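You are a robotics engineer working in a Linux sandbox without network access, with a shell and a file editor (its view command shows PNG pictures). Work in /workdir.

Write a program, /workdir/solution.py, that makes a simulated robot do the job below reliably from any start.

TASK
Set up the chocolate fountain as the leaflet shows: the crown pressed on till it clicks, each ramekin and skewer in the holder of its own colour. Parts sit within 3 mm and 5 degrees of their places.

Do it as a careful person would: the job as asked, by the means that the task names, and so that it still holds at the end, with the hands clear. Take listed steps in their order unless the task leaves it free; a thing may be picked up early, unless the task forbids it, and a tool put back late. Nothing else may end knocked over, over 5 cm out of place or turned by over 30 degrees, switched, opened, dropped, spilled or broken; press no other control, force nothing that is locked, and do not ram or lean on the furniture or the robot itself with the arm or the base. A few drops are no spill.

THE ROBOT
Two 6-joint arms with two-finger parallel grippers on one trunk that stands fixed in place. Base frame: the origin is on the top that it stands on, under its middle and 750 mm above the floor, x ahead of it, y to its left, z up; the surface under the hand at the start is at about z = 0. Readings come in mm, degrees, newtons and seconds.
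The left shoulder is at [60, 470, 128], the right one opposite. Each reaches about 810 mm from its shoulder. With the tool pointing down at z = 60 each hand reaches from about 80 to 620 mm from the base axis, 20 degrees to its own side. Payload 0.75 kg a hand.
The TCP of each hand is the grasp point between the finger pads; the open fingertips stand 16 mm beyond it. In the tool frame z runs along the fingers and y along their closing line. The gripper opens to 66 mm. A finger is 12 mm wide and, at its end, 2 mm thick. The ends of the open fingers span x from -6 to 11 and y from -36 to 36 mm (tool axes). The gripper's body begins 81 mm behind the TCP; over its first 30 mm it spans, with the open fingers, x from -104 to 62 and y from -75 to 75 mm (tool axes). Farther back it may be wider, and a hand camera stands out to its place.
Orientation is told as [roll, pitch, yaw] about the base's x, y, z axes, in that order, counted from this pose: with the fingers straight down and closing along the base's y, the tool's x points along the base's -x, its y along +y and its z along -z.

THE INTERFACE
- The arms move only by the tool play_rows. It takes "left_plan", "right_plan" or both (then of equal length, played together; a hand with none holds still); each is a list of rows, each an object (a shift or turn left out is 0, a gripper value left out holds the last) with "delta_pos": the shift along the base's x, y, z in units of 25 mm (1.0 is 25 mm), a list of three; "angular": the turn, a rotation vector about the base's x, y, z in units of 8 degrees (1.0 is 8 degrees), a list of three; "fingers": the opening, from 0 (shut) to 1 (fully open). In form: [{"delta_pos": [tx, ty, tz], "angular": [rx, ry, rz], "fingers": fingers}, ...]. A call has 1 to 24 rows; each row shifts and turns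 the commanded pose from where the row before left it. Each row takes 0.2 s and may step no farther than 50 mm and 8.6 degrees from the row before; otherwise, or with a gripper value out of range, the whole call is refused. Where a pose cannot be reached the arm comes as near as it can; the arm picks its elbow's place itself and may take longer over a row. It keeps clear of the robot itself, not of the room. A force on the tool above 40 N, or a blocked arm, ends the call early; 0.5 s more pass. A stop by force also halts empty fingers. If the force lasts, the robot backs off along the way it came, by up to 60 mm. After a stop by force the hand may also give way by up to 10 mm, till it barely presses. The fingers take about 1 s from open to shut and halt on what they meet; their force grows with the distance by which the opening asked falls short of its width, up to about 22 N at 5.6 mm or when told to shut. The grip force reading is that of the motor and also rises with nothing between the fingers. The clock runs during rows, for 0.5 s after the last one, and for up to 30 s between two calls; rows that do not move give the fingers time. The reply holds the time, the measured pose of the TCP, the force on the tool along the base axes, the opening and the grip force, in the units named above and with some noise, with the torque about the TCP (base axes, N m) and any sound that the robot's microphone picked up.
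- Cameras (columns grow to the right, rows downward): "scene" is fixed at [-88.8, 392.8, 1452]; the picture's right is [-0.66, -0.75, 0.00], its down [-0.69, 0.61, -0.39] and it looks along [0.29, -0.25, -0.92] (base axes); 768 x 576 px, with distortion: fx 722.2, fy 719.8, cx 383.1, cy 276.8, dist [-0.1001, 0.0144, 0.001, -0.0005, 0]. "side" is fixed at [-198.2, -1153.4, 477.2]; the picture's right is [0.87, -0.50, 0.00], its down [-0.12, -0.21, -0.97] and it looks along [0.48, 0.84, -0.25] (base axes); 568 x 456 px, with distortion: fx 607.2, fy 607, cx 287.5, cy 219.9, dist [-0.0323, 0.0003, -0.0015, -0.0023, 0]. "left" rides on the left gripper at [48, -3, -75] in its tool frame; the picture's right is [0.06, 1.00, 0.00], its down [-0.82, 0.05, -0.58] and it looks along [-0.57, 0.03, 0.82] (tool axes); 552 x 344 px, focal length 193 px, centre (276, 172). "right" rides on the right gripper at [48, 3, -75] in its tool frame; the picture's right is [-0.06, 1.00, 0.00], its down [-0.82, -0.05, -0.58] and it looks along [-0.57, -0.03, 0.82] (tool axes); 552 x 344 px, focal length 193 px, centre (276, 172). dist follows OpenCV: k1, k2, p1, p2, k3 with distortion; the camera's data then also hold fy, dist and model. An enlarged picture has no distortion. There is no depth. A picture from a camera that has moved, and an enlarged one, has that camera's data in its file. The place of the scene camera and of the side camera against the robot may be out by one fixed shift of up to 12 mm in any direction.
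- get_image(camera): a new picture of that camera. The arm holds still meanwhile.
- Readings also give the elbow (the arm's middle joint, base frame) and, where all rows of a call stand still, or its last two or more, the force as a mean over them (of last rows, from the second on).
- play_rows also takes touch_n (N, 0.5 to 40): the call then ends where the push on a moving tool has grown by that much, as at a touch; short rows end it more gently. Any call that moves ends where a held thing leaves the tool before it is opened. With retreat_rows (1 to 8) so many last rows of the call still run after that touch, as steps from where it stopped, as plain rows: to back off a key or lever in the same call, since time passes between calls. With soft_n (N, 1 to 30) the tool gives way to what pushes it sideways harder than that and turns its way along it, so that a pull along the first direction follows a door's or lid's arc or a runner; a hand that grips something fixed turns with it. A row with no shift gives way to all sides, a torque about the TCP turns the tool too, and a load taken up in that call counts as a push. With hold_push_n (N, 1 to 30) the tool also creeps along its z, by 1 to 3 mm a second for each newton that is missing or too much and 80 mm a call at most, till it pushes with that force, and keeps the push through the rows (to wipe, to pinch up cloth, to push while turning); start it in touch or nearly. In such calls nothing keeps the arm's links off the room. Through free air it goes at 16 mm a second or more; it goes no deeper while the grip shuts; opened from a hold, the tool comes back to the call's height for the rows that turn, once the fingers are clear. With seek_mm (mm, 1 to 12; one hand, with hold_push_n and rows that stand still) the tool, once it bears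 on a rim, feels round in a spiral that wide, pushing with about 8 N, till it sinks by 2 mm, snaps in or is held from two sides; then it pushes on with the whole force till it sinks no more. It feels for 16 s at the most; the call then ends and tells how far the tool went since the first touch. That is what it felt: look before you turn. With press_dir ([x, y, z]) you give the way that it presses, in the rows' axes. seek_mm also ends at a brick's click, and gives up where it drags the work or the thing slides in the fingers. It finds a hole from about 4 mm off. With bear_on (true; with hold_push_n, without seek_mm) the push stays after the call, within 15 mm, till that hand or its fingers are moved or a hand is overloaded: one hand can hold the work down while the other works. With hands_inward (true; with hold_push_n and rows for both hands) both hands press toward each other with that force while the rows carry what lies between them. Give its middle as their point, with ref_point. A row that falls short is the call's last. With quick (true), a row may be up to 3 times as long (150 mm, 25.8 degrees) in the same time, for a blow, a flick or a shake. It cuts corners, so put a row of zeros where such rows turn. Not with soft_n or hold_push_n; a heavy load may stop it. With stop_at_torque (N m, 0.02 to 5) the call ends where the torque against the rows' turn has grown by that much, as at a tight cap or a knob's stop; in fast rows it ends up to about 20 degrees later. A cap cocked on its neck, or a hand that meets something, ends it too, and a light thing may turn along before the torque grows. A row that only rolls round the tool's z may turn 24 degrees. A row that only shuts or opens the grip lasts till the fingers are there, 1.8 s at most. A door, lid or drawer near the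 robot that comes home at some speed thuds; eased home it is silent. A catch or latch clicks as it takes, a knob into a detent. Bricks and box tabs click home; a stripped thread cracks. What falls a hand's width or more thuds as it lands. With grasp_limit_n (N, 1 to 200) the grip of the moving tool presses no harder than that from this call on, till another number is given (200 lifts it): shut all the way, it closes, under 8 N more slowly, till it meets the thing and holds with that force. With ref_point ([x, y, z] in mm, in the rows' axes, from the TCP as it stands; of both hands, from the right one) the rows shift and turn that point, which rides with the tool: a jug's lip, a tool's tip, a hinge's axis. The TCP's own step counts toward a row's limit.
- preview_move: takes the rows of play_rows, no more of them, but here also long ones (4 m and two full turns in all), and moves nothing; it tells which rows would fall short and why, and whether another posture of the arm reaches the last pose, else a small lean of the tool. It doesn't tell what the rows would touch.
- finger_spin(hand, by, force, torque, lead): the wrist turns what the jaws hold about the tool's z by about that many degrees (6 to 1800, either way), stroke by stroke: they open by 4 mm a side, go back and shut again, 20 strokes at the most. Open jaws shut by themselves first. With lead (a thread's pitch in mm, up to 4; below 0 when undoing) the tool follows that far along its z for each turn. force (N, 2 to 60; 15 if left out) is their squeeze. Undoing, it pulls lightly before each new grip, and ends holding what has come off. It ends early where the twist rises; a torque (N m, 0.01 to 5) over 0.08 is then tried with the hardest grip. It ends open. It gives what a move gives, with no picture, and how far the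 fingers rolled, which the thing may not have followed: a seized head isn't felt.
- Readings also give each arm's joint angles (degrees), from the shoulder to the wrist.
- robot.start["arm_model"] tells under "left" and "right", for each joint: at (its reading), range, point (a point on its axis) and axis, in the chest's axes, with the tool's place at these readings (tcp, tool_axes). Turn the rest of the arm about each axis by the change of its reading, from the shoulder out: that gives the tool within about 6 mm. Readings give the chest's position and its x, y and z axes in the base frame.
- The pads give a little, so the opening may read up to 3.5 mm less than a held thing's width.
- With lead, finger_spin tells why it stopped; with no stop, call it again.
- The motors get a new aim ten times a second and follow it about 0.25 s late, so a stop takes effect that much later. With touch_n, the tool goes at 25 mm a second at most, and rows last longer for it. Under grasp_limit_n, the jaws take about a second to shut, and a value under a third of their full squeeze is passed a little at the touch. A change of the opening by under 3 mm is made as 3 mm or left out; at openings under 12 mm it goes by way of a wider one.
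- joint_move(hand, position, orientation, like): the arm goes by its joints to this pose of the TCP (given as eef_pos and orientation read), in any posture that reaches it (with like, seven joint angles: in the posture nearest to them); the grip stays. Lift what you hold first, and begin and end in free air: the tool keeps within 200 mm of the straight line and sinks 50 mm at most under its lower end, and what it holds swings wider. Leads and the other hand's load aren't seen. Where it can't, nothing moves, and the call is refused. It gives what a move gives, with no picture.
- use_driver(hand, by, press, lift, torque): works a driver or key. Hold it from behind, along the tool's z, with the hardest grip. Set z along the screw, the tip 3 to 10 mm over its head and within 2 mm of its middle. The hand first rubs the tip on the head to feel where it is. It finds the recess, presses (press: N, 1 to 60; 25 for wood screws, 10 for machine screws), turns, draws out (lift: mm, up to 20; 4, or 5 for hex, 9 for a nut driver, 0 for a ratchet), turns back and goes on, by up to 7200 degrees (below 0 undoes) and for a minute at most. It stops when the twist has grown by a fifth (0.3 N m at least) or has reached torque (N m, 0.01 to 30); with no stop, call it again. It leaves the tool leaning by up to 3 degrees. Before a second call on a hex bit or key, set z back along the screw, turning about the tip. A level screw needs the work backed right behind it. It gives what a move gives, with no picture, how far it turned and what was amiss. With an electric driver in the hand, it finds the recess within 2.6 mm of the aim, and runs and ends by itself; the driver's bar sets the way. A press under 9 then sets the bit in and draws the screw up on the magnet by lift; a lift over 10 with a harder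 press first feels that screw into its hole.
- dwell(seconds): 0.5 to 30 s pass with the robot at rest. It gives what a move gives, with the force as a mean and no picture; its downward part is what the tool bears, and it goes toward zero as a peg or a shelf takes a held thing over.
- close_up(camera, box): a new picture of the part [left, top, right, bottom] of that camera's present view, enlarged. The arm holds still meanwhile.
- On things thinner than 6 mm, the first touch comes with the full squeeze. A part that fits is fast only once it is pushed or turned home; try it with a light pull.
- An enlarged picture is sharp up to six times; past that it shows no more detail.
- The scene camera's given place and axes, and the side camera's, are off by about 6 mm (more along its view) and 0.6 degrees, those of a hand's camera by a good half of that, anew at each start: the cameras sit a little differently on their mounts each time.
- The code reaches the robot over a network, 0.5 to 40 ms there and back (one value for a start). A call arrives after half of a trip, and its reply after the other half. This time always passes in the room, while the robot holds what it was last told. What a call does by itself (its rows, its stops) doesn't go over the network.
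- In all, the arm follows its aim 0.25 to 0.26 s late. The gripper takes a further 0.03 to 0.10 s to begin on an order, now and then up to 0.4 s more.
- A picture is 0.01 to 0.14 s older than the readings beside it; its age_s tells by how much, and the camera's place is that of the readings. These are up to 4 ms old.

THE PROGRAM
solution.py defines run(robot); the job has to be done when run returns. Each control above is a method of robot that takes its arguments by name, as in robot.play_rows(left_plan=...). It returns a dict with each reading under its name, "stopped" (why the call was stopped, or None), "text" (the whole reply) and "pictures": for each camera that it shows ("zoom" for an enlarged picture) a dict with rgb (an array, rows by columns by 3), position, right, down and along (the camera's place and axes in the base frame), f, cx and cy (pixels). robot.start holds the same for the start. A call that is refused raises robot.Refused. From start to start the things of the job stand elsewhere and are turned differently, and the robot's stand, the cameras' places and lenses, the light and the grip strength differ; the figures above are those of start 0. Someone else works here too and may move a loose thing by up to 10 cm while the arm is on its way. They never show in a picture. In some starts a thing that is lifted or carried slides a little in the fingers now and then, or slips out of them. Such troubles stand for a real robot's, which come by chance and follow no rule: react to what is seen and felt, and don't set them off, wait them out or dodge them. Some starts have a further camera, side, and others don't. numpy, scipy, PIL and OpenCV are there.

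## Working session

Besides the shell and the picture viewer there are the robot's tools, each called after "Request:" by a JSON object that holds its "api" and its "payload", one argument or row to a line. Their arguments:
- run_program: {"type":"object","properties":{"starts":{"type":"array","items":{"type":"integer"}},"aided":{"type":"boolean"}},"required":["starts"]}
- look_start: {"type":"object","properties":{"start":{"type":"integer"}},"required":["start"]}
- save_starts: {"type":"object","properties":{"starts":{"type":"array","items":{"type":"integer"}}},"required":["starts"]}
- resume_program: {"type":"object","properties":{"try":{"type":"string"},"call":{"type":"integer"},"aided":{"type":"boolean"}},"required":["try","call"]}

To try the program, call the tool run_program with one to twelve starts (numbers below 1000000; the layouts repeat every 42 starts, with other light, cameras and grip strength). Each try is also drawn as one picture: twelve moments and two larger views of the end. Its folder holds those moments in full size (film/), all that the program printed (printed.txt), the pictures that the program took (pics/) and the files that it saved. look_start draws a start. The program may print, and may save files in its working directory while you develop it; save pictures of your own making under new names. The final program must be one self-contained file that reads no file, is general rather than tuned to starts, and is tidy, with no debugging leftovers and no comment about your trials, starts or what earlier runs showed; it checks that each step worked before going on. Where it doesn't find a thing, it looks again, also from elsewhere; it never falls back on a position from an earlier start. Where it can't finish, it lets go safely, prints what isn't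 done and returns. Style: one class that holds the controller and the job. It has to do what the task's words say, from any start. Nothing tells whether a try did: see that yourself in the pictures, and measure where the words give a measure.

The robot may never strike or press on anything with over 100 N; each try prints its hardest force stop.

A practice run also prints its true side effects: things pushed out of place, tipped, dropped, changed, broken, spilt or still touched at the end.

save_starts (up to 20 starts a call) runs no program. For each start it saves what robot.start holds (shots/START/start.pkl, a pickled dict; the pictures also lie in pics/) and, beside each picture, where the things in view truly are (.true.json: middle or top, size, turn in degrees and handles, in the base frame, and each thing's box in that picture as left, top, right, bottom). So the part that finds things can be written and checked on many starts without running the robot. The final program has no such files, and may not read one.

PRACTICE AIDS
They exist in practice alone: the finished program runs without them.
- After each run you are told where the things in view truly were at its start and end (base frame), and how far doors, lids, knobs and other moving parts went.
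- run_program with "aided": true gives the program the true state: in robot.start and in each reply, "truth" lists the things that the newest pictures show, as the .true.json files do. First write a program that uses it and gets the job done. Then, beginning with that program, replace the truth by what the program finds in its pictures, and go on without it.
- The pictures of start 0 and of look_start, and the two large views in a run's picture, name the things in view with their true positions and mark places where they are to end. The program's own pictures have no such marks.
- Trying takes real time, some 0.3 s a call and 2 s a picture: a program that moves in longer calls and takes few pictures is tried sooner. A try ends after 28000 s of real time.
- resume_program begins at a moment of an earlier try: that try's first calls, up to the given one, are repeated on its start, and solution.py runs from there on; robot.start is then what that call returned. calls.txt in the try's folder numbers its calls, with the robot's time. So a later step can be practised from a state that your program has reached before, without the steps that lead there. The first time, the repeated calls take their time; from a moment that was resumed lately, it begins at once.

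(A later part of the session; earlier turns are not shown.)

```bash
cd /workdir/dev && sed -n 1,560p src/d_job.py
```

```text
class FountainJob:
    """The controller of both arms and the job that they do."""

    def __init__(self, robot):
        self.robot = robot
        self.troubles = (RuntimeError, ValueError, robot.Refused)
        self.reading = robot.start
        self.overview = robot.start["pictures"]["scene"]
        self.scene_fix = np.eye(4)
        self.arms = {side: self.new_arm(side) for side in SHOULDERS}
        self.base = self.rack = None
        self.fixtures, self.parts, self.sightings = [], [], []
        self.holder_colours = {}
        self.clicked = False
        self.last_trouble = "it would not stay in place"

    def new_arm(self, side):
        joints, picture = self.read_joints(side), self.robot.start["pictures"][side]
        mount = inverse(self.read_tool(side)) @ camera_pose(picture)
        sunk = np.array([0, 0.7, 0.7, 0, 0, 0])
        return Record(side=side, command=chain(SHOULDERS[side], joints + lag(joints, sunk))[0], way=sunk,
                      bias=np.zeros(6), offsets=np.zeros(6), shoulder=np.array(SHOULDERS[side]),
                      home=np.array(SHOULDERS[side]), picture=picture, told_mount=mount, mount=mount, lens=1.0,
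                      opening=FULL_OPENING, part=None, grip=None, hold=None, parked=False)

    # ------------------------------------------------------------ moving

    def read_tool(self, side):
        rotation = Rotation.from_euler("xyz", self.reading[side + "_orientation"], degrees=True).as_matrix()
        return pose(rotation @ DOWNWARD, self.reading[side + "_eef_pos"])

    def read_joints(self, side, tool=None):
        told = np.radians(self.reading[side + "_joint angles"])[[0, 1, 3, 4, 5, 6]] * JOINT_SIGNS[side]
        joints = solve(SHOULDERS[side], self.read_tool(side) if tool is None else tool, told)
        return joints if abs(joints - told).max() < 2 * DEG else told

    def joints(self, arm):
        return self.read_joints(arm.side) + arm.offsets

    def tool(self, arm):
        return chain(arm.shoulder, self.joints(arm))[0]

    def play(self, arm, targets):
        """Sends the poses as rows.  False if the robot stopped short."""
        rows = []
        for target in targets:
            shift = target[:3, 3] - arm.command[:3, 3]
            rotation = to_vector(target[:3, :3] @ arm.command[:3, :3].T) / DEG
            count = max(1, math.ceil(max(norm(shift) / 49, norm(rotation) / 8.5)))
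            rows += [{"delta_pos": (shift / count / 25).tolist(), "angular": (rotation / count / 8).tolist(),
                      "fingers": 0.0 if arm.part else arm.opening / FULL_OPENING}] * count
            arm.command = target
        for first in range(0, len(rows), 24):
            self.reading = self.robot.play_rows(**{arm.side + "_plan": rows[first:first + 24]})
            if arm.part and arm.part.kind == "crown":
                self.clicked |= any(sound in str(self.reading.get("heard")) for sound in ("snap", "click"))
            if self.reading["stopped"]:
                arm.command, arm.way = self.read_tool(arm.side), np.zeros(6)
                return False
        return True

    def follow(self, arm, path, learn=0.5):
        """Moves through the joint angles, leading each joint by its lag, and learns from what is left."""
        passed, moved, commands = self.joints(arm), np.zeros(6, bool), []
        arm.way, arm.parked = 0.6 * arm.way, False
        for joints in path:
            moving = abs(joints - passed) > LEAST_STEP
            arm.way = np.where(moving, np.sign(joints - passed), arm.way)
            passed, moved = np.where(moving, joints, passed), moved | moving
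            commands.append(passed - arm.offsets + arm.bias + lag(passed, arm.way))
        through = self.play(arm, chain(SHOULDERS[arm.side], np.array(commands + commands[-1:]))[0])
        if through:
            arm.bias = np.clip(arm.bias + learn * moved * (passed - self.joints(arm)), -2 * DEG, 2 * DEG)
        return through

    def line(self, arm, goal, step):
        """Joint angles along the straight way of the tool to the goal."""
        start, joints = self.tool(arm), self.joints(arm)
        shift, rotation = goal[:3, 3] - start[:3, 3], to_vector(goal[:3, :3] @ start[:3, :3].T)
        count, path = math.ceil(max(norm(shift) / step, norm(rotation) / (5 * DEG), 1)), []
        for share in np.arange(1, count + 1) / count:
            joints = solve(arm.shoulder, pose(from_vector(share * rotation) @ start[:3, :3],
                                              start[:3, 3] + share * shift), joints)
            path.append(joints)
        if np.isnan(path).any():
            raise RuntimeError("out of reach")
        return path

    def glide(self, arm, goal, step=12, learn=0.5):
        if not self.follow(arm, self.line(arm, goal, step), learn):
            raise RuntimeError("the arm was stopped: " + self.reading["stopped"])

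    def settle(self, arm, goal, point, aside, below, above):
        """Corrects the tool's pose till a point that rides with it is near enough to its aim."""
        for _ in range(6):
            tool = self.tool(arm)
            error = apply(tool, point) - apply(goal, point)
            level = -below <= error[2] <= above
            if level and norm(error[:2]) <= aside and norm(to_vector(tool[:3, :3] @ goal[:3, :3].T)) < DEG:
                return
            self.glide(arm, shifted(goal, UP * (error[2] - 0.3) * level), step=4)

    def set_fingers(self, arm, opening):
        """Opens or shuts the fingers and tells how far apart they end."""
        self.reading = self.robot.play_rows(**{arm.side + "_plan": [{"fingers": opening / FULL_OPENING}]})
        return self.reading[arm.side + "_opening"]

    # ------------------------------------------------------------ keeping clear

    def spheres(self, arm, joints, opening, load=None):
        """Centres and radii of spheres that cover the hand, its load (a part and its hold) and the arm."""
        tool, (shoulder, elbow, _, wrist) = chain(arm.shoulder, joints)
        hand = [finger_spheres(round(opening)), GRIPPER]
        if load:
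            points = apply(load[1], surface_points(load[0].kind))
            hand.append(np.c_[points, np.zeros(len(points))])
        hand = np.concatenate(hand)
        links = [wrist + share * (elbow - wrist) for share in np.linspace(0, 1, 7)]
        links += [elbow + share * (shoulder - elbow) for share in (0.2, 0.4, 0.6)]
        return (np.concatenate([apply(tool, hand[:, :3]), np.stack(links, -2)], -2),
                np.r_[hand[:, 3], np.full(len(links), 40)])

    def floor(self, points, margin=0):
        """Height of the board or the table under the points."""
        local = apply(inverse(self.rack), points)[..., :2]
        return BOARD_TOP * ((local > BOARD[0] - margin) & (local < BOARD[1] + margin)).all(-1)

    def room_gap(self, points):
        """Distance from the mast, table, leaflet and wall; before the survey, from all that may stand about."""
        gap = np.minimum(norm(points[:, :2]) - 45, 60)
        if self.rack is None:
            over_base = 140 - norm(points[:, :2] - self.base.frame[:2, 3]) if self.base else -np.inf
            return np.minimum(gap, np.maximum(points[:, 2] - 175, np.minimum(over_base, points[:, 2] - 90)))
        x, y, z = apply(inverse(self.rack), points).T
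        leaflet = np.maximum.reduce([(30 - x + 0.25 * z) * 0.97, z - 330, abs(y - 277) - 260])
        crockery = np.maximum(points[:, 1] + 560, points[:, 2] - 70)
        return np.minimum.reduce([gap, leaflet, crockery, 190 - x, points[:, 2] - self.floor(points, 8) + 4])

    def clearance(self, arm, joints, opening, load=None, ignore=(), close=()):
        """For each set of joint angles, the least gap to anything.  Near the close parts less will do."""
        centres, radii = self.spheres(arm, joints, opening, load)
        points = centres.reshape(-1, 3)
        gap = self.room_gap(points)
        for thing in self.fixtures + self.parts:
            if thing.frame is not None and not among(thing, ignore) and not (load and thing is load[0]):
                slack = 6 * among(thing, close)
                gap = np.minimum(gap, distance_from(SHAPES[thing.kind], thing.frame, points) + slack)
        other = self.other(arm)
        if not other.parked and not among(other, ignore):
            for centre, radius in zip(*self.spheres(other, self.joints(other), other.opening)):
                gap = np.minimum(gap, norm(points - centre) - radius)
        gap, hand = gap.reshape(centres.shape[:-1]) - radii, centres[..., :-3, :]
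        pedestal = np.maximum(norm(hand[..., :2] - arm.shoulder[:2]) - 55, hand[..., 2] - 170) - radii[:-3]
        return np.minimum(gap.min(-1), pedestal.min(-1))

    def other(self, arm):
        return next(other for other in self.arms.values() if other is not arm)

    def waypoints(self, arm, start, goal):
        """Postures to pass through: raised above both ends, and scattered between them."""
        rng, found = np.random.default_rng(0), []
        for joints in (start, goal):
            tool, inward = chain(arm.shoulder, joints)[0], -polar(1, joints[0] / DEG)
            offsets = [up * UP + back * inward for up, back in
                       ((40, 0), (30, 60), (100, 0), (100, 90), (170, 40), (170, 160), (260, 120), (260, 260))]
            offsets += [30 * UP - back * tool[:3, 2] for back in (40, 100)]
            found.append(solve(arm.shoulder, shifted(tool, np.array(offsets)), joints))
        found.append(start + rng.random((90, 1)) * (goal - start)
                     + rng.normal((0, -15, -10, 0, 0, 0), (20, 20, 25, 15, 20, 15), (90, 6)) * DEG)
        found = np.concatenate(found)
        bent = found[:, 2] > ELBOW_STRAIGHT + 15 * DEG
        return found[bent & ((found > LOWEST + 4 * DEG) & (found < HIGHEST - 4 * DEG)).all(1)]

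    def route(self, arm, start, goal):
        """Joint angles along the shortest clear way over the waypoints."""
        load = (arm.part, arm.hold) if arm.part else None
        opening = max(arm.opening, self.reading[arm.side + "_opening"])
        ends = self.clearance(arm, np.array([start, goal]), opening, load)

        def is_clear(path):
            need = np.minimum(ends[0] + 0.15 * span(start, path), ends[1] + 0.15 * span(goal, path)) - 3
            return self.clearance(arm, path, opening, load) >= np.minimum(need, 18)

        stops = self.waypoints(arm, start, goal)
        stops = np.concatenate([[start, goal], stops[is_clear(stops)]])
        lengths, legs = span(stops[:, None], stops) + 30, {}
        for _ in range(600):
            total, before = dijkstra(lengths, indices=1, return_predecessors=True)
            if total[0] == np.inf:
                break
            way = [0]
            while way[-1] != 1:
                way.append(before[way[-1]])
            for a, b in zip(way, way[1:]):
                if (a, b) not in legs:
                    leg = np.linspace(stops[a], stops[b], math.ceil(lengths[a, b] / 11) + 1)[1:]
                    if not is_clear(leg).all():
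                        lengths[a, b] = lengths[b, a] = np.inf
                        break
                    legs[a, b] = leg[::-3][::-1]
            else:
                return np.concatenate([legs[pair] for pair in zip(way, way[1:])])
        raise RuntimeError("no clear way")

    def travel(self, arm, goal):
        """Takes the arm through free air to the goal's joint angles."""
        arm.shoulder = arm.home
        for _ in range(2):
            path = self.route(arm, self.joints(arm), goal)
            if len(path) > 1:
                path = np.insert(path, -1, (path[-2] + 2 * goal) / 3, 0)
            if not self.follow(arm, path):
                raise RuntimeError("the arm was stopped: " + self.reading["stopped"])
            if abs(self.joints(arm) - goal).max() < 8 * DEG:
                return
        raise RuntimeError("the arm did not arrive")

    def approach(self, arm, tool, offset):
        """Travels to a pose that lies off the tool's final one, in the posture of that."""
        self.travel(arm, solve(arm.shoulder, shifted(tool, offset), solve(arm.shoulder, tool)))

    def park(self, arm):
        """Folds the arm away to its own side, out of the scene camera's view."""
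        if not arm.parked:
            self.travel(arm, np.radians([np.sign(arm.shoulder[1]) * 50, -15, 85, 0, 100, 0]))
            arm.parked = True

    # ------------------------------------------------------------ looking

    def take_view(self, camera, points, margin):
        """A view from the scene or a hand camera, enlarged to the points and a margin round them."""
        arm = self.arms.get(camera)
        whole = arm.picture if arm else self.overview
        size = np.array(whole["rgb"].shape[1::-1])
        frame = self.tool(arm) @ arm.mount if arm else self.scene_fix @ camera_pose(whole)
        local = apply(inverse(frame), np.reshape(points, (-1, 3)))
        depth = np.maximum(local[:, 2:], 30)
        flat = local[:, :2] / depth
        if whole.get("dist") is not None:
            flat = flat * (1 + whole["dist"][0] * (flat ** 2).sum(1, keepdims=True))
        low, high = (np.clip((whole["cx"], whole["cy"]) + whole["f"] * corner, 0, size)
                     for corner in ((flat - margin / depth).min(0), (flat + margin / depth).max(0)))
        reach = np.clip(((high - low) / size).max(), 1 / 6, 1) * size / 2
        centre = np.clip((low + high) / 2, reach, size - reach)
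        box = np.clip(np.r_[centre - reach, centre + reach], 0, np.r_[size, size])
        picture = self.robot.close_up(camera=camera, box=box.tolist())["pictures"]["zoom"]
        if arm:
            told = self.read_joints(camera, camera_pose(picture) @ inverse(arm.told_mount))
            view = make_view(picture, chain(arm.shoulder, told + arm.offsets)[0] @ arm.mount, arm.lens)
            view.told = told
            self.mask_fingers(arm, view)
        else:
            view = make_view(picture, self.scene_fix @ camera_pose(picture))
            self.mask_arms(view)
        view.camera = camera
        return view

    def mask_fingers(self, arm, view):
        inner = self.reading[arm.side + "_opening"] / 2
        for side in (-1, 1):
            sections = [pixels(view, apply(inverse(arm.mount), [
                (x, side * y, z + 1) for x in (low - 1, high + 1) for y in (inner - 0.3, inner + thick + 3)]))
                for z, low, high, thick in FINGER[:-1]]
            for pair in zip(sections, sections[1:]):
                cv2.fillConvexPoly(view.mask, cv2.convexHull(np.concatenate(pair).astype(np.int32)), 1)

    def mask_arms(self, view):
        for arm in self.arms.values():
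            centres, radii = self.spheres(arm, self.joints(arm), arm.opening)
            local = apply(inverse(view.frame), centres)
            for (x, y), radius in zip(pixels(view, local), (radii + 8) * view.focal / local[:, 2]):
                cv2.circle(view.mask, (int(x), int(y)), int(radius), 1, -1)
< truncated lines 273-309 >
...ist(np.r_[0, 0, 0, 0, swing * DEG, 0], np.array([3, 0, 8])) @ arm.hold
                     for swing in range(-60, 61, 15)]
            fit = max((self.fit_part(view, part, frame, 5, 6) for frame in swung), key=lambda fit: fit.score)
            if fit.score < FOUND:
                raise RuntimeError("the " + part.kind + " doesn't show in the hand")
            part.frame = fit.frame
        arm.hold = inverse(tool) @ part.frame

    def lookout(self, arm, target, aside=0, lean=0, roll=0, beyond=0, nearest=320):
        """Joint angles from which the hand camera looks at the target or beyond it, or None."""
        bearing = math.atan2(*(target - arm.shoulder)[1::-1]) / DEG + aside
        rotation = turn(2, bearing * DEG) @ turn(1, -lean * DEG) @ DOWNWARD @ turn(2, roll * DEG)
        camera, distances = pose(rotation) @ arm.mount, np.arange(nearest, nearest + 130, 15)[:, None]
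        tools = pose(rotation, target + polar(beyond, bearing) - camera[:3, 3] - distances * camera[:3, 2])
        return next((joints for joints in solve(arm.shoulder, tools)
                     if strain(joints) < 6 and self.clearance(arm, joints, FULL_OPENING) > 19), None)

    def looks(self, places, margin):
        """Lists of places with a view of each: first from the scene camera, then from a hand above them."""
        square = np.array([(x, y, z) for x in (-CELL, CELL) for y in (-CELL, CELL) for z in (0, 60)])
        for arm in self.arms.values():
            self.park(arm)
        yield [(place, self.take_view("scene", place + square, margin)) for place in places]
        for arm in self.arms.values():
            for place in places:
                joints = self.lookout(arm, place, lean=-15) if place[1] * np.sign(arm.shoulder[1]) > -150 else None
                if joints is not None:
                    self.travel(arm, joints)
                    yield [(place, self.take_view(arm.side, place + square, margin))]
            self.park(arm)

    # ------------------------------------------------------------ calibrating

    def find_base(self):
        for tiles in self.looks([np.array([350, y, BOARD_TOP]) for y in (-110, 130)], 130):
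            rough = [(score, frame, view) for place, view in tiles for score, frame in scan(
                view, SHAPES["base"], pose(turn(2, np.arange(0, 360, 8) * DEG), place), CELL, 6)]
            rough.sort(key=lambda found: -found[0])
            if rough:
                view = self.take_view(rough[0][2].camera, rough[0][1][:3, 3], 180)
                fits = [(locate(view, [(SHAPES["base"], frame)], frame[:3, 3], doubt_of(frame, 7, 0.7, 4)), frame)
                        for _, frame, _ in rough[:4]]
                fit, frame = max(fits, key=lambda pair: pair[0].score)
                if fit.score >= FOUND:
                    return fit.move @ frame
        raise RuntimeError("the base doesn't show")

    def calibrate(self):
        """Finds each arm's joint offsets and camera mount, and the base's true place, from views of it."""
        rough = self.base.frame
        for arm in self.arms.values():
            self.park(self.other(arm))
            for stance in LOOKOUTS:
                joints = self.lookout(arm, self.base.frame[:3, 3] + 40 * UP, *stance)
                if joints is None:
                    continue
                self.travel(arm, joints)
                view = self.take_view(arm.side, apply(self.base.frame, circle(140, 20, 12)), 15)
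                known = len(self.seen_by(arm)) > 2
                doubt = np.diag([4 if known else 6] * 3 + [(1 if known else 3) * DEG] * 3) ** 2
                fit = locate(view, bodies([self.base]), view.frame[:3, 3], doubt, lens_doubt=0.01)
                if fit.score >= FOUND:
                    loose = fit.doubt + np.diag([0.4] * 3 + [0.1 * DEG] * 3 + [0.001]) ** 2
                    self.sightings.append(Record(
                        side=arm.side, told=view.told, lens=arm.lens * (1 + fit.motion[6]),
                        camera=inverse(fit.move @ self.base.frame) @ view.frame,
                        weight=inverse(np.linalg.cholesky(loose))))
                    self.adjust(rough)
            if len(self.seen_by(arm)) < 3:
                raise RuntimeError("the " + arm.side + " hand's camera doesn't see the base")

    def seen_by(self, arm):
        return [seen for seen in self.sightings if seen.side == arm.side]

    def adjust(self, rough):
        """Sets the base's place and the arms' errors to what best explains all sightings."""
        spread = np.r_[10, 10, DEG, np.tile(np.r_[np.radians([1, 1.5, 1.5, 2, 2, 3]), [2] * 3, [4] * 3,
                                                  [0.4 * DEG] * 3, 0.008], 2)]

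        def errors(values):
            out, values = [values], values * spread
            self.base.frame = pose(turn(2, math.atan2(rough[1, 0], rough[0, 0]) + values[2]),
                                   np.r_[rough[:2, 3] + values[:2], BOARD_TOP])
            for arm, own in zip(self.arms.values(), values[3:].reshape(2, -1)):
                arm.shoulder = arm.home = SHOULDERS[arm.side] + own[6:9]
                arm.offsets, arm.lens = own[:6], 1 + own[15]
                arm.mount = arm.told_mount @ twist(own[9:15], np.zeros(3))
                mine = self.seen_by(arm)
                if mine:
                    model = chain(arm.shoulder, np.array([seen.told for seen in mine]) + arm.offsets)[0] @ arm.mount
                    real = self.base.frame @ np.array([seen.camera for seen in mine])
                    off = np.c_[model[:, :3, 3] - real[:, :3, 3],
                                to_vector(model[:, :3, :3] @ np.swapaxes(real[:, :3, :3], 1, 2)),
                                [seen.lens - arm.lens for seen in mine]]
                    out += [seen.weight @ row for seen, row in zip(mine, off)]
            return np.concatenate(out)

        errors(least_squares(errors, np.zeros(len(spread)), loss="soft_l1", f_scale=2, max_nfev=12).x)

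    def register_scene(self):
        """Corrects the scene camera's pose so that it shows the base where the hands found it."""
        for arm in self.arms.values():
            self.park(arm)
        centre = self.base.frame[:3, 3]
        view = self.take_view("scene", centre, 170)
        lever = np.eye(6)
        lever[:3, 3:] = np.cross(np.eye(3), centre - view.frame[:3, 3]).T
        fit = locate(view, bodies([self.base]), centre, lever @ np.diag([7.0] * 3 + [0.5 * DEG] * 3) ** 2 @ lever.T)
        if fit.score < FOUND:
            raise RuntimeError("the base is not where the hands saw it")
        self.scene_fix = inverse(fit.move) @ self.scene_fix
        for name, (places, radius, height) in HOLDERS.items():
            self.holder_colours[name] = np.array([
                colour_at(view, apply(fit.move @ self.base.frame, at + circle(radius, height, 40)),
                          [(SHAPES["base"], fit.move @ self.base.frame)]) for at in places])

    # ------------------------------------------------------------ finding the parts

    @staticmethod
    def resting_poses(name, tilt, place):
        """Poses of a part that lies so tilted at a place, facing every way."""
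        item = SHAPES[name][0]
        count = max(1, round(2 * np.pi * math.sin(tilt * DEG) * item.radius / 10))
        rotations = turn(2, np.arange(count) * 2 * np.pi / count) @ turn(1, tilt * DEG)
        height = -(surface_points(name) @ rotations[0, 2]).min()
        return pose(rotations, place - rotations @ item.middle * (1, 1, 0) + height * UP)

    def rested(self, part, frame, view):
        """The pose slid along the line of sight, which tells distance poorly, to where the part bears."""
        ray = middle(part.kind, frame) - view.frame[:3, 3]
        slides = np.arange(-35, 50)[:, None] * ray / norm(ray)
        points = (apply(frame, surface_points(part.kind)) + slides[:, None]).reshape(-1, 3)
        gap = points[:, 2] - self.floor(points, -8)
        for thing in self.fixtures + [other for other in self.parts if other.placed]:
            gap = np.minimum(gap, distance_from(SHAPES[thing.kind], thing.frame, points))
        bears = gap.reshape(len(slides), -1).min(1) < 0.5
        return shifted(frame, slides[bears.argmax()]) if bears.any() and not bears[0] else frame

    def is_free(self, part, frame):
        """Whether the part could lie there without being inside something else."""
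        points, centre = apply(frame, surface_points(part.kind)), middle(part.kind, frame)
        if not 40 < centre[0] < self.rack[0, 3] + 130 or not -600 < centre[1] < 680 or points[:, 2].min() < -12:
            return False
        if self.room_gap(centre[None] + 30 * UP)[0] < 0 or any(norm(centre - spot) < 15 for spot in part.refuted):
            return False
        for thing in [self.base] + self.parts:
            if thing is not part and thing.frame is not None:
                alike = thing.kind == part.kind or not (thing is self.base or thing.placed)
                reach = max(0.6 * SHAPES[thing.kind][0].profile[:, 0].max(), 15)
                if alike and norm((centre - middle(thing.kind, thing.frame))[:2]) < reach:
                    return False
                if (distance_from(SHAPES[thing.kind], thing.frame, points) < 0.5).mean() > 0.2:
                    return False
        return True

    def search(self, part, tiles, tilts, scans):
        """Looks for the part all over the tiles, first upright, then in the other tilts."""
        name, best = part.kind, Record(score=0.0)
        for some in (tilts[:1], tilts):
            found = []
            for tilt, (k, (place, view)) in itertools.product(some, enumerate(tiles)):
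                if (name, tilt, k) not in scans:
                    frames = self.resting_poses(name, tilt, place - 5 * UP * (tilt > 0))
                    scans[name, tilt, k] = [hit + (view,) for hit in scan(view, SHAPES[name], frames, CELL, 5)]
                found += scans[name, tilt, k]
            found.sort(key=lambda hit: -hit[0])
            found = list(itertools.islice((hit for hit in found if self.is_free(part, hit[1])), 80))
            if not found:
                continue
            places = np.array([np.r_[middle(name, frame), 30 * frame[:3, 2]] for _, frame, _ in found])
            fits = [(self.fit_part(found[k][2], part, found[k][1], (4, 4, 6), 6), found[k][2].camera)
                    for k in peaks(places, np.array([hit[0] for hit in found]), 4 * len(some), 12)]
            for rough, camera in sorted(fits, key=lambda pair: -pair[0].score)[:min(len(some), 4)]:
                fit = self.look_closer(camera, part, rough.frame, (2, 2, 5), 5)
                best = fit if fit.score > best.score and self.is_free(part, fit.frame) else best
                if best.score > 0.7:
                    return self.note(part, best)
        return best.score >= FOUND + 0.05 and self.note(part, best)

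    def look_closer(self, camera, part, frame, shift, tilt):
        view = self.take_view(camera, apply(frame, surface_points(part.kind)), 10 + 2 * np.max(shift))
        fit = self.fit_part(view, part, frame, shift, tilt)
        fit.view = view
        return fit

    def note(self, part, fit):
        """Records where a part was found and what colour it has."""
        if part.kind == "ramekin":
            points = apply(fit.frame, circle(25.9, 35.1, 60) if fit.frame[2, 2] > 0.6 else circle(27.1, 24, 60))
            points = points[np.argsort(points[:, 2])[40:]]
        else:
            points = apply(fit.frame, np.r_[circle(5.6, 126.8, 16), circle(3, 128.1, 16), circle(6.1, 105, 16)])
        if part.kind in HOLDERS:
            part.colour = colour_at(fit.view, points, [(SHAPES[part.kind], fit.frame)])
        upright = fit.frame[2, 2] > 0.98 and part.kind in ("auger", "skewer")
        part.frame = fit.frame if upright else self.rested(part, fit.frame, fit.view)
        return True

    def match_colours(self):
        """Gives each loose ramekin and skewer the free holder that is most like it in colour."""
        for name, colours in self.holder_colours.items():
            parts = [part for part in self.parts if part.kind == name and part.colour is not None]
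            free = [k for k in range(len(colours)) if all(part.holder != k for part in parts if part.placed)]
            loose = [part for part in parts if not part.placed]
            if loose:
                for i, k in zip(*linear_sum_assignment([norm(colours[free] - part.colour) ** 2 for part in loose])):
                    loose[i].holder = free[k]

    def find_rack(self, tiles):
        """Finds the row of skewers, and with it the board and the leaflet."""
        yaws = turn(2, np.arange(-6, 7, 3) * DEG)
        found = [hit + (view,) for place, view in tiles
                 for hit in scan(view, SHAPES["full rack"], pose(yaws, place + BOARD_TOP * UP), CELL, 3)]
        if not found:
            return False
        _, rough, view = max(found, key=lambda hit: hit[0])
        view = self.take_view(view.camera, apply(rough, [(0, y, z) for y in (-150, 150) for z in (0, 130)]), 15)
        fits = [(locate(view, [(SHAPES["full rack"], frame)], frame[:3, 3], doubt_of(frame, (3, 3, 1), 0.3, 2)), frame)
                for frame in (rough @ pose(position=(0, 39 * k, 0)) for k in range(-2, 3))]
        fit, frame = max(fits, key=lambda pair: pair[0].score)
        if fit.score < 0.25:
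            return False
        rack = fit.move @ frame
        self.rack = pose(turn(2, math.atan2(rack[1, 0], rack[0, 0])), rack[:3, 3] * (1, 1, 0))
        self.fixtures.append(Record(kind="rack", frame=rack))
        for socket in SOCKETS:
            part = self.add_part("skewer")
            fit = self.fit_part(view, part, rack @ pose(position=socket), 0.7, 2)
            fit.view = view
            if fit.score >= FOUND:
                self.note(part, fit)
        return True

    def add_part(self, name):
        self.parts.append(Record(kind=name, frame=None, last_seen=None, refuted=[], colour=None, holder=None,
                                 spot=None, placed=False, tries=0))
        return self.parts[-1]

    def survey(self):
        """Finds the parts; any that doesn't show yet is sought again when its turn comes."""
        looks, scans = self.looks(WORKSPACE, 45), {}
        tiles = next(looks)
        if not any(self.find_rack(some) for some in itertools.chain([tiles], looks)):
            raise RuntimeError("the skewers' rack doesn't show")
        for arm in self.arms.values():
            self.park(arm)
        for name in ("basin",) + ON_THE_TOWER[:3] + ("tower", "auger") + ("ramekin",) * 3 + ("crown",):
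            part = self.add_part(name)
            if self.search(part, tiles, KINDS[name].rests, scans) and name == "auger":
                self.fixtures.append(Record(kind="stand", frame=pose(position=(*part.frame[:2, 3], 2 * BOARD_TOP))))
        self.parts.sort(key=lambda part: ORDER.index(part.kind))
        self.match_colours()
```

```bash
cd /workdir/dev && sed -n 560,1071p src/d_job.py
```

```text
        self.match_colours()

    def find_again(self, part):
        """Seeks a part that is not where it was: there first, then all over the table and the base."""
        for arm in self.arms.values():
            self.park(arm)
        guesses = [(part.last_seen, 5, 8)] if part.last_seen is not None else []
        if part.kind not in HOLDERS or part.holder is not None:
            guesses.append((self.seat(part), (3, 3, 8), 6))
        fits = [self.look_closer("scene", part, *guess) for guess in guesses]
        fit = max(fits, key=lambda fit: fit.score, default=None)
        if not (fit and fit.score > 0.65 and self.note(part, fit)):
            places = WORKSPACE + [self.base.frame[:3, 3] + height * UP for height in (12, 80)]
            tilts = KINDS[part.kind].rests + ((45, 135, 180) if part.tries else ())
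            if not any(self.search(part, tiles, tilts, {}) for tiles in self.looks(places, 45)):
                part.refuted.clear()
                raise RuntimeError("the " + part.kind + " can't be found")
        self.match_colours()

    @staticmethod
    def lose(part):
        if part.frame is not None:
            part.last_seen, part.frame, part.placed = part.frame, None, False

    def review(self, parts):
        """Checks with the scene camera that parts in plain sight are where they should be."""
        def is_missing(fit):
            return len(fit.edges.points) >= 30 and fit.score < FOUND

        parts = [part for part in parts if part.frame is not None and not among(part, self.held())]
        if parts:
            view = self.take_view("scene", np.concatenate([outline(part) for part in parts]), 15)
            for part in parts:
                shift = 1.2 if part.placed else 2.5
                if (is_missing(self.fit_part(view, part, part.frame, shift, shift))
                        and is_missing(self.look_closer("scene", part, part.frame, shift, shift))):
                    self.lose(part)

    def review_base(self):
        """Follows the base, and what stands on it, if the scene camera shows that it has moved."""
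        placed, frame = [part for part in self.parts if part.placed], self.base.frame
        view = self.take_view("scene", frame[:3, 3], 170)
        fit = locate(view, bodies([self.base]), frame[:3, 3], doubt_of(frame, (3, 3, 0.1), 0.02, 1.5),
                     self.others([self.base]))
        move = fit.move
        if fit.score < FOUND - 0.1 and len(fit.edges.points) > 100:
            found = self.find_base()
            move = pose(turn(2, math.atan2(found[1, 0], found[0, 0])), (*found[:2, 3], BOARD_TOP)) @ inverse(frame)
        if norm(apply(move @ frame, circle(120, 0, 4)) - apply(frame, circle(120, 0, 4))).max() > 1.5:
            for thing in [self.base] + placed:
                thing.frame = move @ thing.frame

    # ------------------------------------------------------------ choosing grips

    def held(self):
        return [arm.part for arm in self.arms.values() if arm.part]

    def seat(self, part):
        """Where the part is to go: its place on the base, or a spot where it is set aside."""
        if part.spot is not None:
            return part.spot
        holder = HOLDERS[part.kind][0][part.holder] if part.kind in HOLDERS else 0
        return self.base.frame @ pose(position=KINDS[part.kind].seat * UP + holder)

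    def lift_for(self, part, grip):
        """How far the part has to be raised to come free, also from the fountain itself."""
        off = apply(inverse(self.seat(part)), part.frame[:3, 3])
        return max(grip.lift, (KINDS[part.kind].rise - off[2]) * (norm(off[:2]) < 15))

    def hold_for(self, part, grip, lean):
        """The part's pose in the tool's frame when the tool leans by so many degrees from its axis."""
        rotation, point = turn(1, -lean * DEG) @ DOWNWARD, apply(part.frame, (grip.low + 6) * UP)
        depth = min(grip.depth, max(3.0, point[2] - self.floor(point) - 1.5))
        height = grip.low + depth * math.cos(lean * DEG) + 6.25 * abs(math.sin(lean * DEG))
        return inverse(pose(rotation, height * UP - rotation @ (3.2, 0, FINGER[0, 0] - depth)))

    @staticmethod
    def wide_enough(grip):
        return min(FULL_OPENING, max(grip.width + 12, 24))

    @staticmethod
    def way_out(tool, frame, name):
        """The shift that takes the open fingers off a part."""
        back = -tool[..., :3, 2] + 0.4 * UP
        tips = apply(inverse(frame), apply(tool, (3, 0, FINGER[0, 0])))
        above = np.maximum(0, SHAPES[name][0].profile[:, 1].max() - tips[..., 2])
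        return back / norm(back)[..., None] * (28 + np.minimum(above, 25))[..., None]

    def stances(self, arm, part, grip, hold, frame, rise, spins):
        """Cost and tool pose for each way round a part at frame: to come or go open, and to lift or lower it."""
        tools = frame @ pose(turn(2, spins)) @ inverse(hold)
        out, joints = self.way_out(tools, frame, part.kind), solve(arm.shoulder, tools)
        moves = [solve(arm.shoulder, shifted(tools, shift), joints)
                 for shift in (out / 2, out, rise * UP / 2, rise * UP)]
        cost = strain(joints)
        for moved in moves:
            cost = np.maximum(cost, strain(moved))
            cost[abs(moved - joints).max(1) > 50 * DEG] = np.inf
        able = np.flatnonzero(cost < np.inf)
        if len(able):
            was, part.frame = part.frame, frame
            away = [] if self.other(arm).part and frame is was else [self.other(arm)]
            gaps = [self.clearance(arm, posture[able], self.wide_enough(grip), ignore=away, close=[part]) + more
                    for posture, more in ((joints, 0), (moves[0], 0), (moves[1], -3))]
            gaps += [self.clearance(arm, posture[able], grip.width, ignore=away + [part]) for posture in moves[2:]]
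            gaps, part.frame = np.array(gaps), was
            cost[able] += np.where(gaps.min(0) < 2.5, np.inf, (np.maximum(0, 14 - gaps) ** 2).sum(0) / 50)
        return cost, tools

    def best_stance(self, arm, part, grip, hold, frame, rise, near=None):
        """Cost and tool pose of the cheapest stance; with near, among those close to that tool pose."""
        spins, extra = np.arange(0, 360, 10) * DEG, 0
        if frame[2, 2] < 0.9:
            spins = np.r_[spins, math.atan2(frame[2, 1], frame[2, 0]) + np.array([0, np.pi])]
        if near is not None:
            between = inverse(frame) @ near @ hold
            turns = np.array([0, -5, 5, -10, 10, -15, 15])
            spins = math.atan2(between[1, 0] - between[0, 1], between[0, 0] + between[1, 1]) + turns * DEG
            extra = abs(turns) / 5
        cost, tools = self.stances(arm, part, grip, hold, frame, rise, spins)
        return cost.min(), tools[(cost + extra).argmin()]

    def plan(self, part, goal, rise, arms=None, grip=None):
        """The best arm and lean to take the part where it lies and bring it to the goal; cost inf if none."""
        grip, best = grip or KINDS[part.kind], Record(cost=np.inf)
        lift = 0 if among(part, self.held()) else self.lift_for(part, grip)
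        for lean in sorted(range(-90, 91, 5), key=lambda lean: abs(lean - grip.lean)):
            hold = self.hold_for(part, grip, lean)
            for arm in arms or self.arms.values():
                cost = ((lean - grip.lean) / 30) ** 2
                if cost < best.cost:
                    more, tool = self.best_stance(arm, part, grip, hold, part.frame, lift)
                    cost += more
                if cost < best.cost:
                    cost += self.best_stance(arm, part, grip, hold, goal, rise)[0]
                if cost < best.cost:
                    best = Record(cost=cost, arm=arm, grip=grip, hold=hold, tool=tool, lift=lift, lean=lean)
        return best

    def spare_poses(self, part):
        """Poses in which the part can be set down with room round it: upright ones, then lying ones."""
        grid = np.array([(x, y, 0.0) for x in range(130, int(self.rack[0, 3]) - 70, 15) for y in range(-400, 401, 15)])
        reach = SHAPES[part.kind][0].radius + 8
        level = self.floor(grid, reach) == self.floor(grid, -reach)
        grid[:, 2] = self.floor(grid)
        room = np.minimum.reduce([norm(grid[:, :2] - shoulder[:2]) - 170 for shoulder in SHOULDERS.values()]
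                                 + [norm(grid[:, :2]) - 90])
        for thing in self.fixtures + self.parts:
            if thing is not part and thing.frame is not None:
                for item in SHAPES[thing.kind]:
                    room = np.minimum(room, norm((grid - apply(thing.frame, item.at + item.middle))[:, :2]) - item.radius)
        grid, room = grid[level & (room > reach)], room[level & (room > reach)]
        merit = np.minimum(room - reach, 35) - 0.1 * norm(grid - self.base.frame[:3, 3] * (0.8, 0.3, 1))
        spots = grid[peaks(grid, merit, 6, 70)] if len(grid) else []
        if part.kind == "skewer":
            poses = [self.fixtures[1].frame @ pose(position=socket) for socket in SOCKETS]
            poses = [frame for frame in poses if self.is_free(part, frame)][:1]
        else:
            poses = [pose(position=spot) for spot in spots]
        lying = KINDS[part.kind].rests[-1]
        for spot in spots[:2] if lying > 80 else ():
            frames = self.resting_poses(part.kind, lying, spot)
            poses += list(frames[::len(frames) // 6])
        return poses

    def plan_relay(self, part, limit):
        """A plan that sets the part down where a second grip can bring it home, both cheaper than limit."""
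        was, best = part.frame, Record(cost=np.inf)
        for spot in self.spare_poses(part):
            part.frame = spot
            onward = self.plan(part, self.seat(part), KINDS[part.kind].rise).cost
            part.frame = was
            if onward < min(limit, best.cost):
                plan = self.plan(part, spot, KINDS[part.kind].lift)
                plan.cost, plan.spot = max(plan.cost, onward), spot
                best = plan if plan.cost < min(limit, best.cost) else best
            if best.cost < 4:
                break
        return best

    # ------------------------------------------------------------ taking

    def close_in(self, arm, part, plan):
        """Looks at the part from close by and grips it."""
        tool, planned = plan.tool, middle(part.kind, part.frame)
        arm.opening = self.wide_enough(plan.grip)
        self.approach(arm, tool, self.way_out(tool, part.frame, part.kind))
        if not self.look_at(arm.side, part, 3, 3):
            part.refuted.append(planned)
            self.lose(part)
            raise RuntimeError("the " + part.kind + " is not where it was")
        if not self.held():
            near = [other for other in self.parts if other is not part and not other.placed
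                    and other.frame is not None and norm(middle(other.kind, other.frame) - planned) < 230]
            self.review(near)
            if any(other.frame is None for other in near):
                raise RuntimeError("something has been moved")
        cost, tool = self.best_stance(arm, part, plan.grip, plan.hold, part.frame, plan.lift, near=tool)
        if cost == np.inf:
            raise RuntimeError("no room for the fingers at the " + part.kind)
        out = self.way_out(tool, part.frame, part.kind)
        if norm(shifted(tool, out)[:3, 3] - self.tool(arm)[:3, 3]) > 10:
            self.approach(arm, tool, out)
            self.look_at(arm.side, part, 2, 2)
            tool = self.best_stance(arm, part, plan.grip, plan.hold, part.frame, plan.lift, near=tool)[1]
        self.glide(arm, shifted(tool, 0.6 * out))
        self.glide(arm, shifted(tool, 0.1 * out), step=8)
        self.settle(arm, tool, (3, 0, 8), 1.2, 0.8, 1.3)
        width = self.set_fingers(arm, 0)
        if not plan.grip.width - 6 < width < plan.grip.width + 4:
            raise RuntimeError("the grip on the " + part.kind + " failed")
        arm.part, arm.grip, arm.hold, arm.opening = part, plan.grip, inverse(self.tool(arm)) @ part.frame, width

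    def fetch(self, part):
        """Picks the part up in the way that gets it to its place, directly or by a detour; gives the arm."""
        details = KINDS[part.kind]
        plan = self.plan(part, self.seat(part), details.rise)
        if plan.cost > 4 and part.kind == "skewer":
            detour = self.plan(part, self.meeting(), 0, grip=BY_THE_NECK)
            plan = detour if detour.cost < plan.cost else plan
        if plan.cost > 10:
            detour = self.plan_relay(part, plan.cost - 3)
            plan = detour if detour.cost < plan.cost else plan
        if plan.cost == np.inf:
            self.lose(part)
            raise RuntimeError("no grip suits the " + part.kind)
        self.park(self.other(plan.arm))
        self.close_in(plan.arm, part, plan)
        part.spot = getattr(plan, "spot", None)
        self.glide(plan.arm, shifted(self.tool(plan.arm), plan.lift * UP), step=8)
        return plan.arm

    def meeting(self):
        """Where a skewer is passed from hand to hand: between the mast and the fountain."""
        return pose(position=(max(self.base.frame[0, 3] - 150, 160), 0, 150))

    def hand_over(self, giver):
        """Passes a skewer from the hand that reaches it to the hand that reaches its holder."""
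        part, taker = giver.part, self.other(giver)
        self.look_in_hand(giver)
        cost, tool = self.best_stance(giver, part, giver.grip, giver.hold, self.meeting(), 0)
        if cost == np.inf:
            raise RuntimeError("the skewer can't be held out")
        self.approach(giver, tool, 0)
        self.look_in_hand(giver)
        plan = self.plan(part, self.seat(part), KINDS[part.kind].rise, arms=[taker])
        if plan.cost == np.inf:
            raise RuntimeError("the other hand can't take the skewer")
        self.close_in(taker, part, plan)
        giver.part, giver.opening = None, 30
        self.set_fingers(giver, giver.opening)
        away = self.tool(giver)
        self.glide(giver, shifted(away, -60 * away[:3, 2]), step=15)
        self.park(giver)
        return taker

    # ------------------------------------------------------------ placing

    def align(self, arm, part, view, point):
        """Corrects the arm's model so that near a point it agrees with what the part goes on."""
        if part.kind in ON_THE_TOWER:
            group = [other for other in self.parts if other.placed and other.kind in ("tower",) + ON_THE_TOWER]
        else:
            group = [self.base] + [other for other in self.parts if other.placed and other.kind in ORDER[:2]]
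        fit = locate(view, bodies(group), point, doubt_of(self.base.frame, 1.8, 0.4, 0.5), self.others(group))
        if fit.score < FOUND or len(fit.edges.points) < 20:
            return False
        arm.shoulder, view.frame = arm.shoulder - fit.motion[:3], shifted(view.frame, -fit.motion[:3])
        part.frame = shifted(part.frame, -fit.motion[:3])
        return True

    def seat_view(self, arm, part):
        """A view of the part and the surroundings of its seat."""
        around = circle(30, -25, 8) if part.kind in ON_THE_TOWER else circle(90, 0, 8)
        return self.take_view(arm.side, np.r_[outline(part), apply(self.seat(part), around)], 15)

    def look_at_seat(self, arm, height):
        """Measures the part in the hand and what it goes on in one view.  False if the latter doesn't show."""
        part = arm.part
        part.frame = self.tool(arm) @ arm.hold
        view = self.seat_view(arm, part)
        self.look_in_hand(arm, view)
        return self.align(arm, part, view, apply(self.seat(part), height * UP))

    def over_seat(self, arm, height):
        """The tool's pose that holds its part so high over the seat, turned as it is now."""
        seat = self.seat(arm.part)
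        frame = with_axis(self.tool(arm) @ arm.hold, seat[:3, 2])
        return pose(frame[:3, :3], seat[:3, 3] + height * UP) @ inverse(arm.hold)

    def height(self, arm):
        """How high the held part is over its seat."""
        return apply(self.tool(arm), arm.hold[:3, 3])[2] - self.seat(arm.part)[2, 3]

    def press(self, arm, height, aside=0, stir=0.0):
        """Lowers the part toward a height, stirring it round at the end; tells the height it got to."""
        goal = shifted(self.over_seat(arm, height), aside)
        path = self.line(arm, goal, 4)
        if stir:
            turns = [polar(stir * min(1, k / 3, (18 - k) / 3), 45 * k) for k in range(1, 19)]
            path += list(solve(arm.shoulder, shifted(goal, np.array(turns)), path[-1]))
        self.follow(arm, path, learn=0)
        if self.reading[arm.side + "_opening"] < arm.opening - 6:
            raise RuntimeError("the " + arm.part.kind + " slipped out")
        return self.height(arm)

    def descend(self, arm, height):
        """Lowers the part in stages, so that it can't be forced if it jams."""
        while self.height(arm) > height + 6:
            aim = max(height, self.height(arm) - 24)
            if self.press(arm, aim) > aim + 6 and self.press(arm, aim, stir=2) > aim + 6:
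                raise RuntimeError("the " + arm.part.kind + " jams")

    def pass_gate(self, arm, height, level, aside):
        """Lines the part up over a narrow place and lowers it in; backs off and tries again if it sticks."""
        for attempt in range(6):
            self.descend(arm, height + 6)
            if self.height(arm) < height + 1.5:
                self.glide(arm, self.over_seat(arm, height + 6), step=6)
            if aside < 2:
                self.look_at_seat(arm, height + level)
            nudge = polar(2 * aside * (attempt > 1), 90 * attempt)
            self.settle(arm, shifted(self.over_seat(arm, height + 4), nudge), apply(arm.hold, level * UP),
                        aside, 2.5, 5)
            if (aside >= 2 or self.press(arm, height - 8, nudge) < height - 3.5
                    or self.press(arm, height - 9, nudge, stir=2.5) < height - 3.5):
                return
        raise RuntimeError("the " + arm.part.kind + " doesn't go in")

    def press_home(self, arm):
        """Presses the part down till it bears on its seat, and the crown till it clicks."""
        crown = arm.part.kind == "crown" and arm.part.spot is None
        for push in (4, 10, 16, 22, 28, 34) if crown else (4, 10):
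            height = self.press(arm, -push)
            if self.clicked if crown else 2 - push < height < 1.8:
                return
        if not crown and height > 1.8 and arm.part.spot is None:
            self.press(arm, -8, stir=2)

    def place(self, arm):
        """Brings the held part over its seat, lowers it home and lets it go."""
        part = arm.part
        details, home = KINDS[part.kind], part.spot is None
        rise = details.rise if home else details.lift
        self.look_in_hand(arm)
        cost, tool = self.best_stance(arm, part, arm.grip, arm.hold, self.seat(part), rise)
        if cost == np.inf:
            raise RuntimeError("the " + part.kind + " can't be placed as it is held")
        self.approach(arm, tool, rise * UP)
        if not home:
            self.look_in_hand(arm)
        elif not self.look_at_seat(arm, rise - 22):
            self.review_base()
        if norm(self.over_seat(arm, rise)[:2, 3] - self.tool(arm)[:2, 3]) > 20:
            raise RuntimeError("the " + part.kind + " is not over its place")
        self.glide(arm, self.over_seat(arm, rise - 8))
        for gate in details.gates if home else ():
            self.pass_gate(arm, *gate)
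        self.descend(arm, 4)
        self.press_home(arm)
        self.release(arm)
        view = self.seat_view(arm, part)
        if home:
            self.align(arm, part, view, part.frame[:3, 3])
        found, part.spot = self.look_at(arm.side, part, 1.5, 2, view), None
        if not found:
            self.lose(part)

    def release(self, arm):
        """Eases the push, opens the fingers and draws the hand away."""
        self.follow(arm, [self.joints(arm)], learn=0)
        part, tool = arm.part, self.tool(arm)
        part.frame = tool @ arm.hold
        arm.part, arm.opening = None, self.wide_enough(arm.grip)
        self.set_fingers(arm, arm.opening)
        self.glide(arm, shifted(tool, self.way_out(tool, part.frame, part.kind)), step=8)

    def check_seated(self, part):
        """Counts the part as placed if it was last seen in its seat."""
        if part.frame is not None:
            seat = self.seat(part)
            off = inverse(seat) @ part.frame
            seated = norm(off[:2, 3]) < 3.5 and abs(off[2, 3]) < 3 and angle_between(off[:3, 2], UP) < 4.5 * DEG
            part.placed = seated and (part.kind != "crown" or self.clicked or part.tries > 3)
            if part.placed:
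                part.frame = pose(with_axis(part.frame, UP)[:3, :3], seat[:3, 3])
        return part.placed

    # ------------------------------------------------------------ recovering

    def back_off(self, arm):
        """Takes the hand clear of the work, with its part if that is still between the fingers."""
        part = arm.part
        if part and self.set_fingers(arm, 0) < arm.opening - 6:
            part.frame, part.spot, arm.part = self.tool(arm) @ arm.hold, None, None
            self.lose(part)
        if arm.part:
            part.frame = self.tool(arm) @ arm.hold
            self.glide(arm, shifted(self.tool(arm), self.lift_for(part, arm.grip) * UP), step=8, learn=0)
        elif not arm.parked:
            self.set_fingers(arm, arm.opening)
            tool = self.tool(arm)
            if self.clearance(arm, self.joints(arm), arm.opening) < 15:
                self.glide(arm, shifted(tool, 15 * UP - 35 * tool[:3, 2]), step=8, learn=0)

    def set_aside(self, arm):
        """Puts the held part down in a free spot or, failing that, on whatever lies below."""
        part = arm.part
        for spot in self.spare_poses(part):
            if self.best_stance(arm, part, arm.grip, arm.hold, spot, KINDS[part.kind].lift)[0] < np.inf:
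                part.spot = spot
                self.attempt(self.place, arm)
                break
        if arm.part:
            for _ in range(30):
                goal = shifted(self.tool(arm), -15 * UP)
                if not self.follow(arm, self.line(arm, goal, 5), learn=0) or self.tool(arm)[2, 3] > goal[2, 3] + 7:
                    break
            self.release(arm)
            self.lose(part)
        part.spot = None

    def recover(self, part):
        """Gets back to a known state after a step went wrong."""
        for arm in sorted(self.arms.values(), key=lambda arm: arm.part is not None):
            self.attempt(self.back_off, arm)
        for arm in self.arms.values():
            if arm.part is None:
                self.park(arm)
            elif part.tries % 2 == 0:
                self.set_aside(arm)
                self.park(arm)
        if not self.held():
            self.review_all()

    def review_all(self):
        self.review_base()
        loose = [part for part in self.parts if part.frame is not None and not part.placed]
        for side in (-1, 1):
            self.review([part for part in loose if part.frame is not None
                         and side * (part.frame[1, 3] - self.base.frame[1, 3]) > 0])
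        self.review([part for part in self.parts if part.placed])

    def attempt(self, step, *arguments):
        """Runs a step and tells whether it got through."""
        try:
            step(*arguments)
        except self.troubles as trouble:
            self.last_trouble = str(trouble)
            return False
        return True

    # ------------------------------------------------------------ the whole job

    def get_ready(self):
        for arm in self.arms.values():
            self.park(arm)
        self.fixtures, self.parts, self.sightings, self.base, self.rack = [], [], [], None, None
        self.base = Record(kind="base", frame=self.find_base())
        self.fixtures.append(self.base)
        self.calibrate()
        self.register_scene()
        self.survey()

    def install(self, part):
        """Brings a part to its place, or a stage nearer to it."""
        arm = next((arm for arm in self.arms.values() if arm.part is part), None)
        if arm is None:
            for lost in self.parts:
                if lost is not part and lost.frame is None and lost.last_seen is not None:
                    self.attempt(self.find_again, lost)
            if part.frame is None:
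                self.find_again(part)
            if self.check_seated(part):
                return
            arm = self.fetch(part)
        self.place(self.hand_over(arm) if arm.grip is BY_THE_NECK else arm)
        self.check_seated(part)

    def finish(self):
        for arm in self.arms.values():
            if arm.part:
                self.attempt(self.set_aside, arm)
            self.park(arm)
        self.review_all()

    def run(self):
        if not any(self.attempt(self.get_ready) for _ in range(3)):
            print("Not done: nothing was set up, because", self.last_trouble)
            return
        for _ in range(3):
            while todo := [part for part in self.parts if not part.placed]:
                part = todo[0]
                part.tries += 1
                if part.tries > 10:
                    break
                if not self.attempt(self.install, part):
                    self.attempt(self.recover, part)
            self.attempt(self.finish)
            if todo or all(part.placed for part in self.parts):
                break
        left = [part.kind for part in self.parts if not part.placed]
        if left:
            print("Not in place:", ", ".join(left), "-", self.last_trouble)
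        elif not self.clicked:
            print("All parts are in place, but the crown was not heard to click.")
        else:
            print("The fountain is set up.")


def run(robot):
    FountainJob(robot).run()
```

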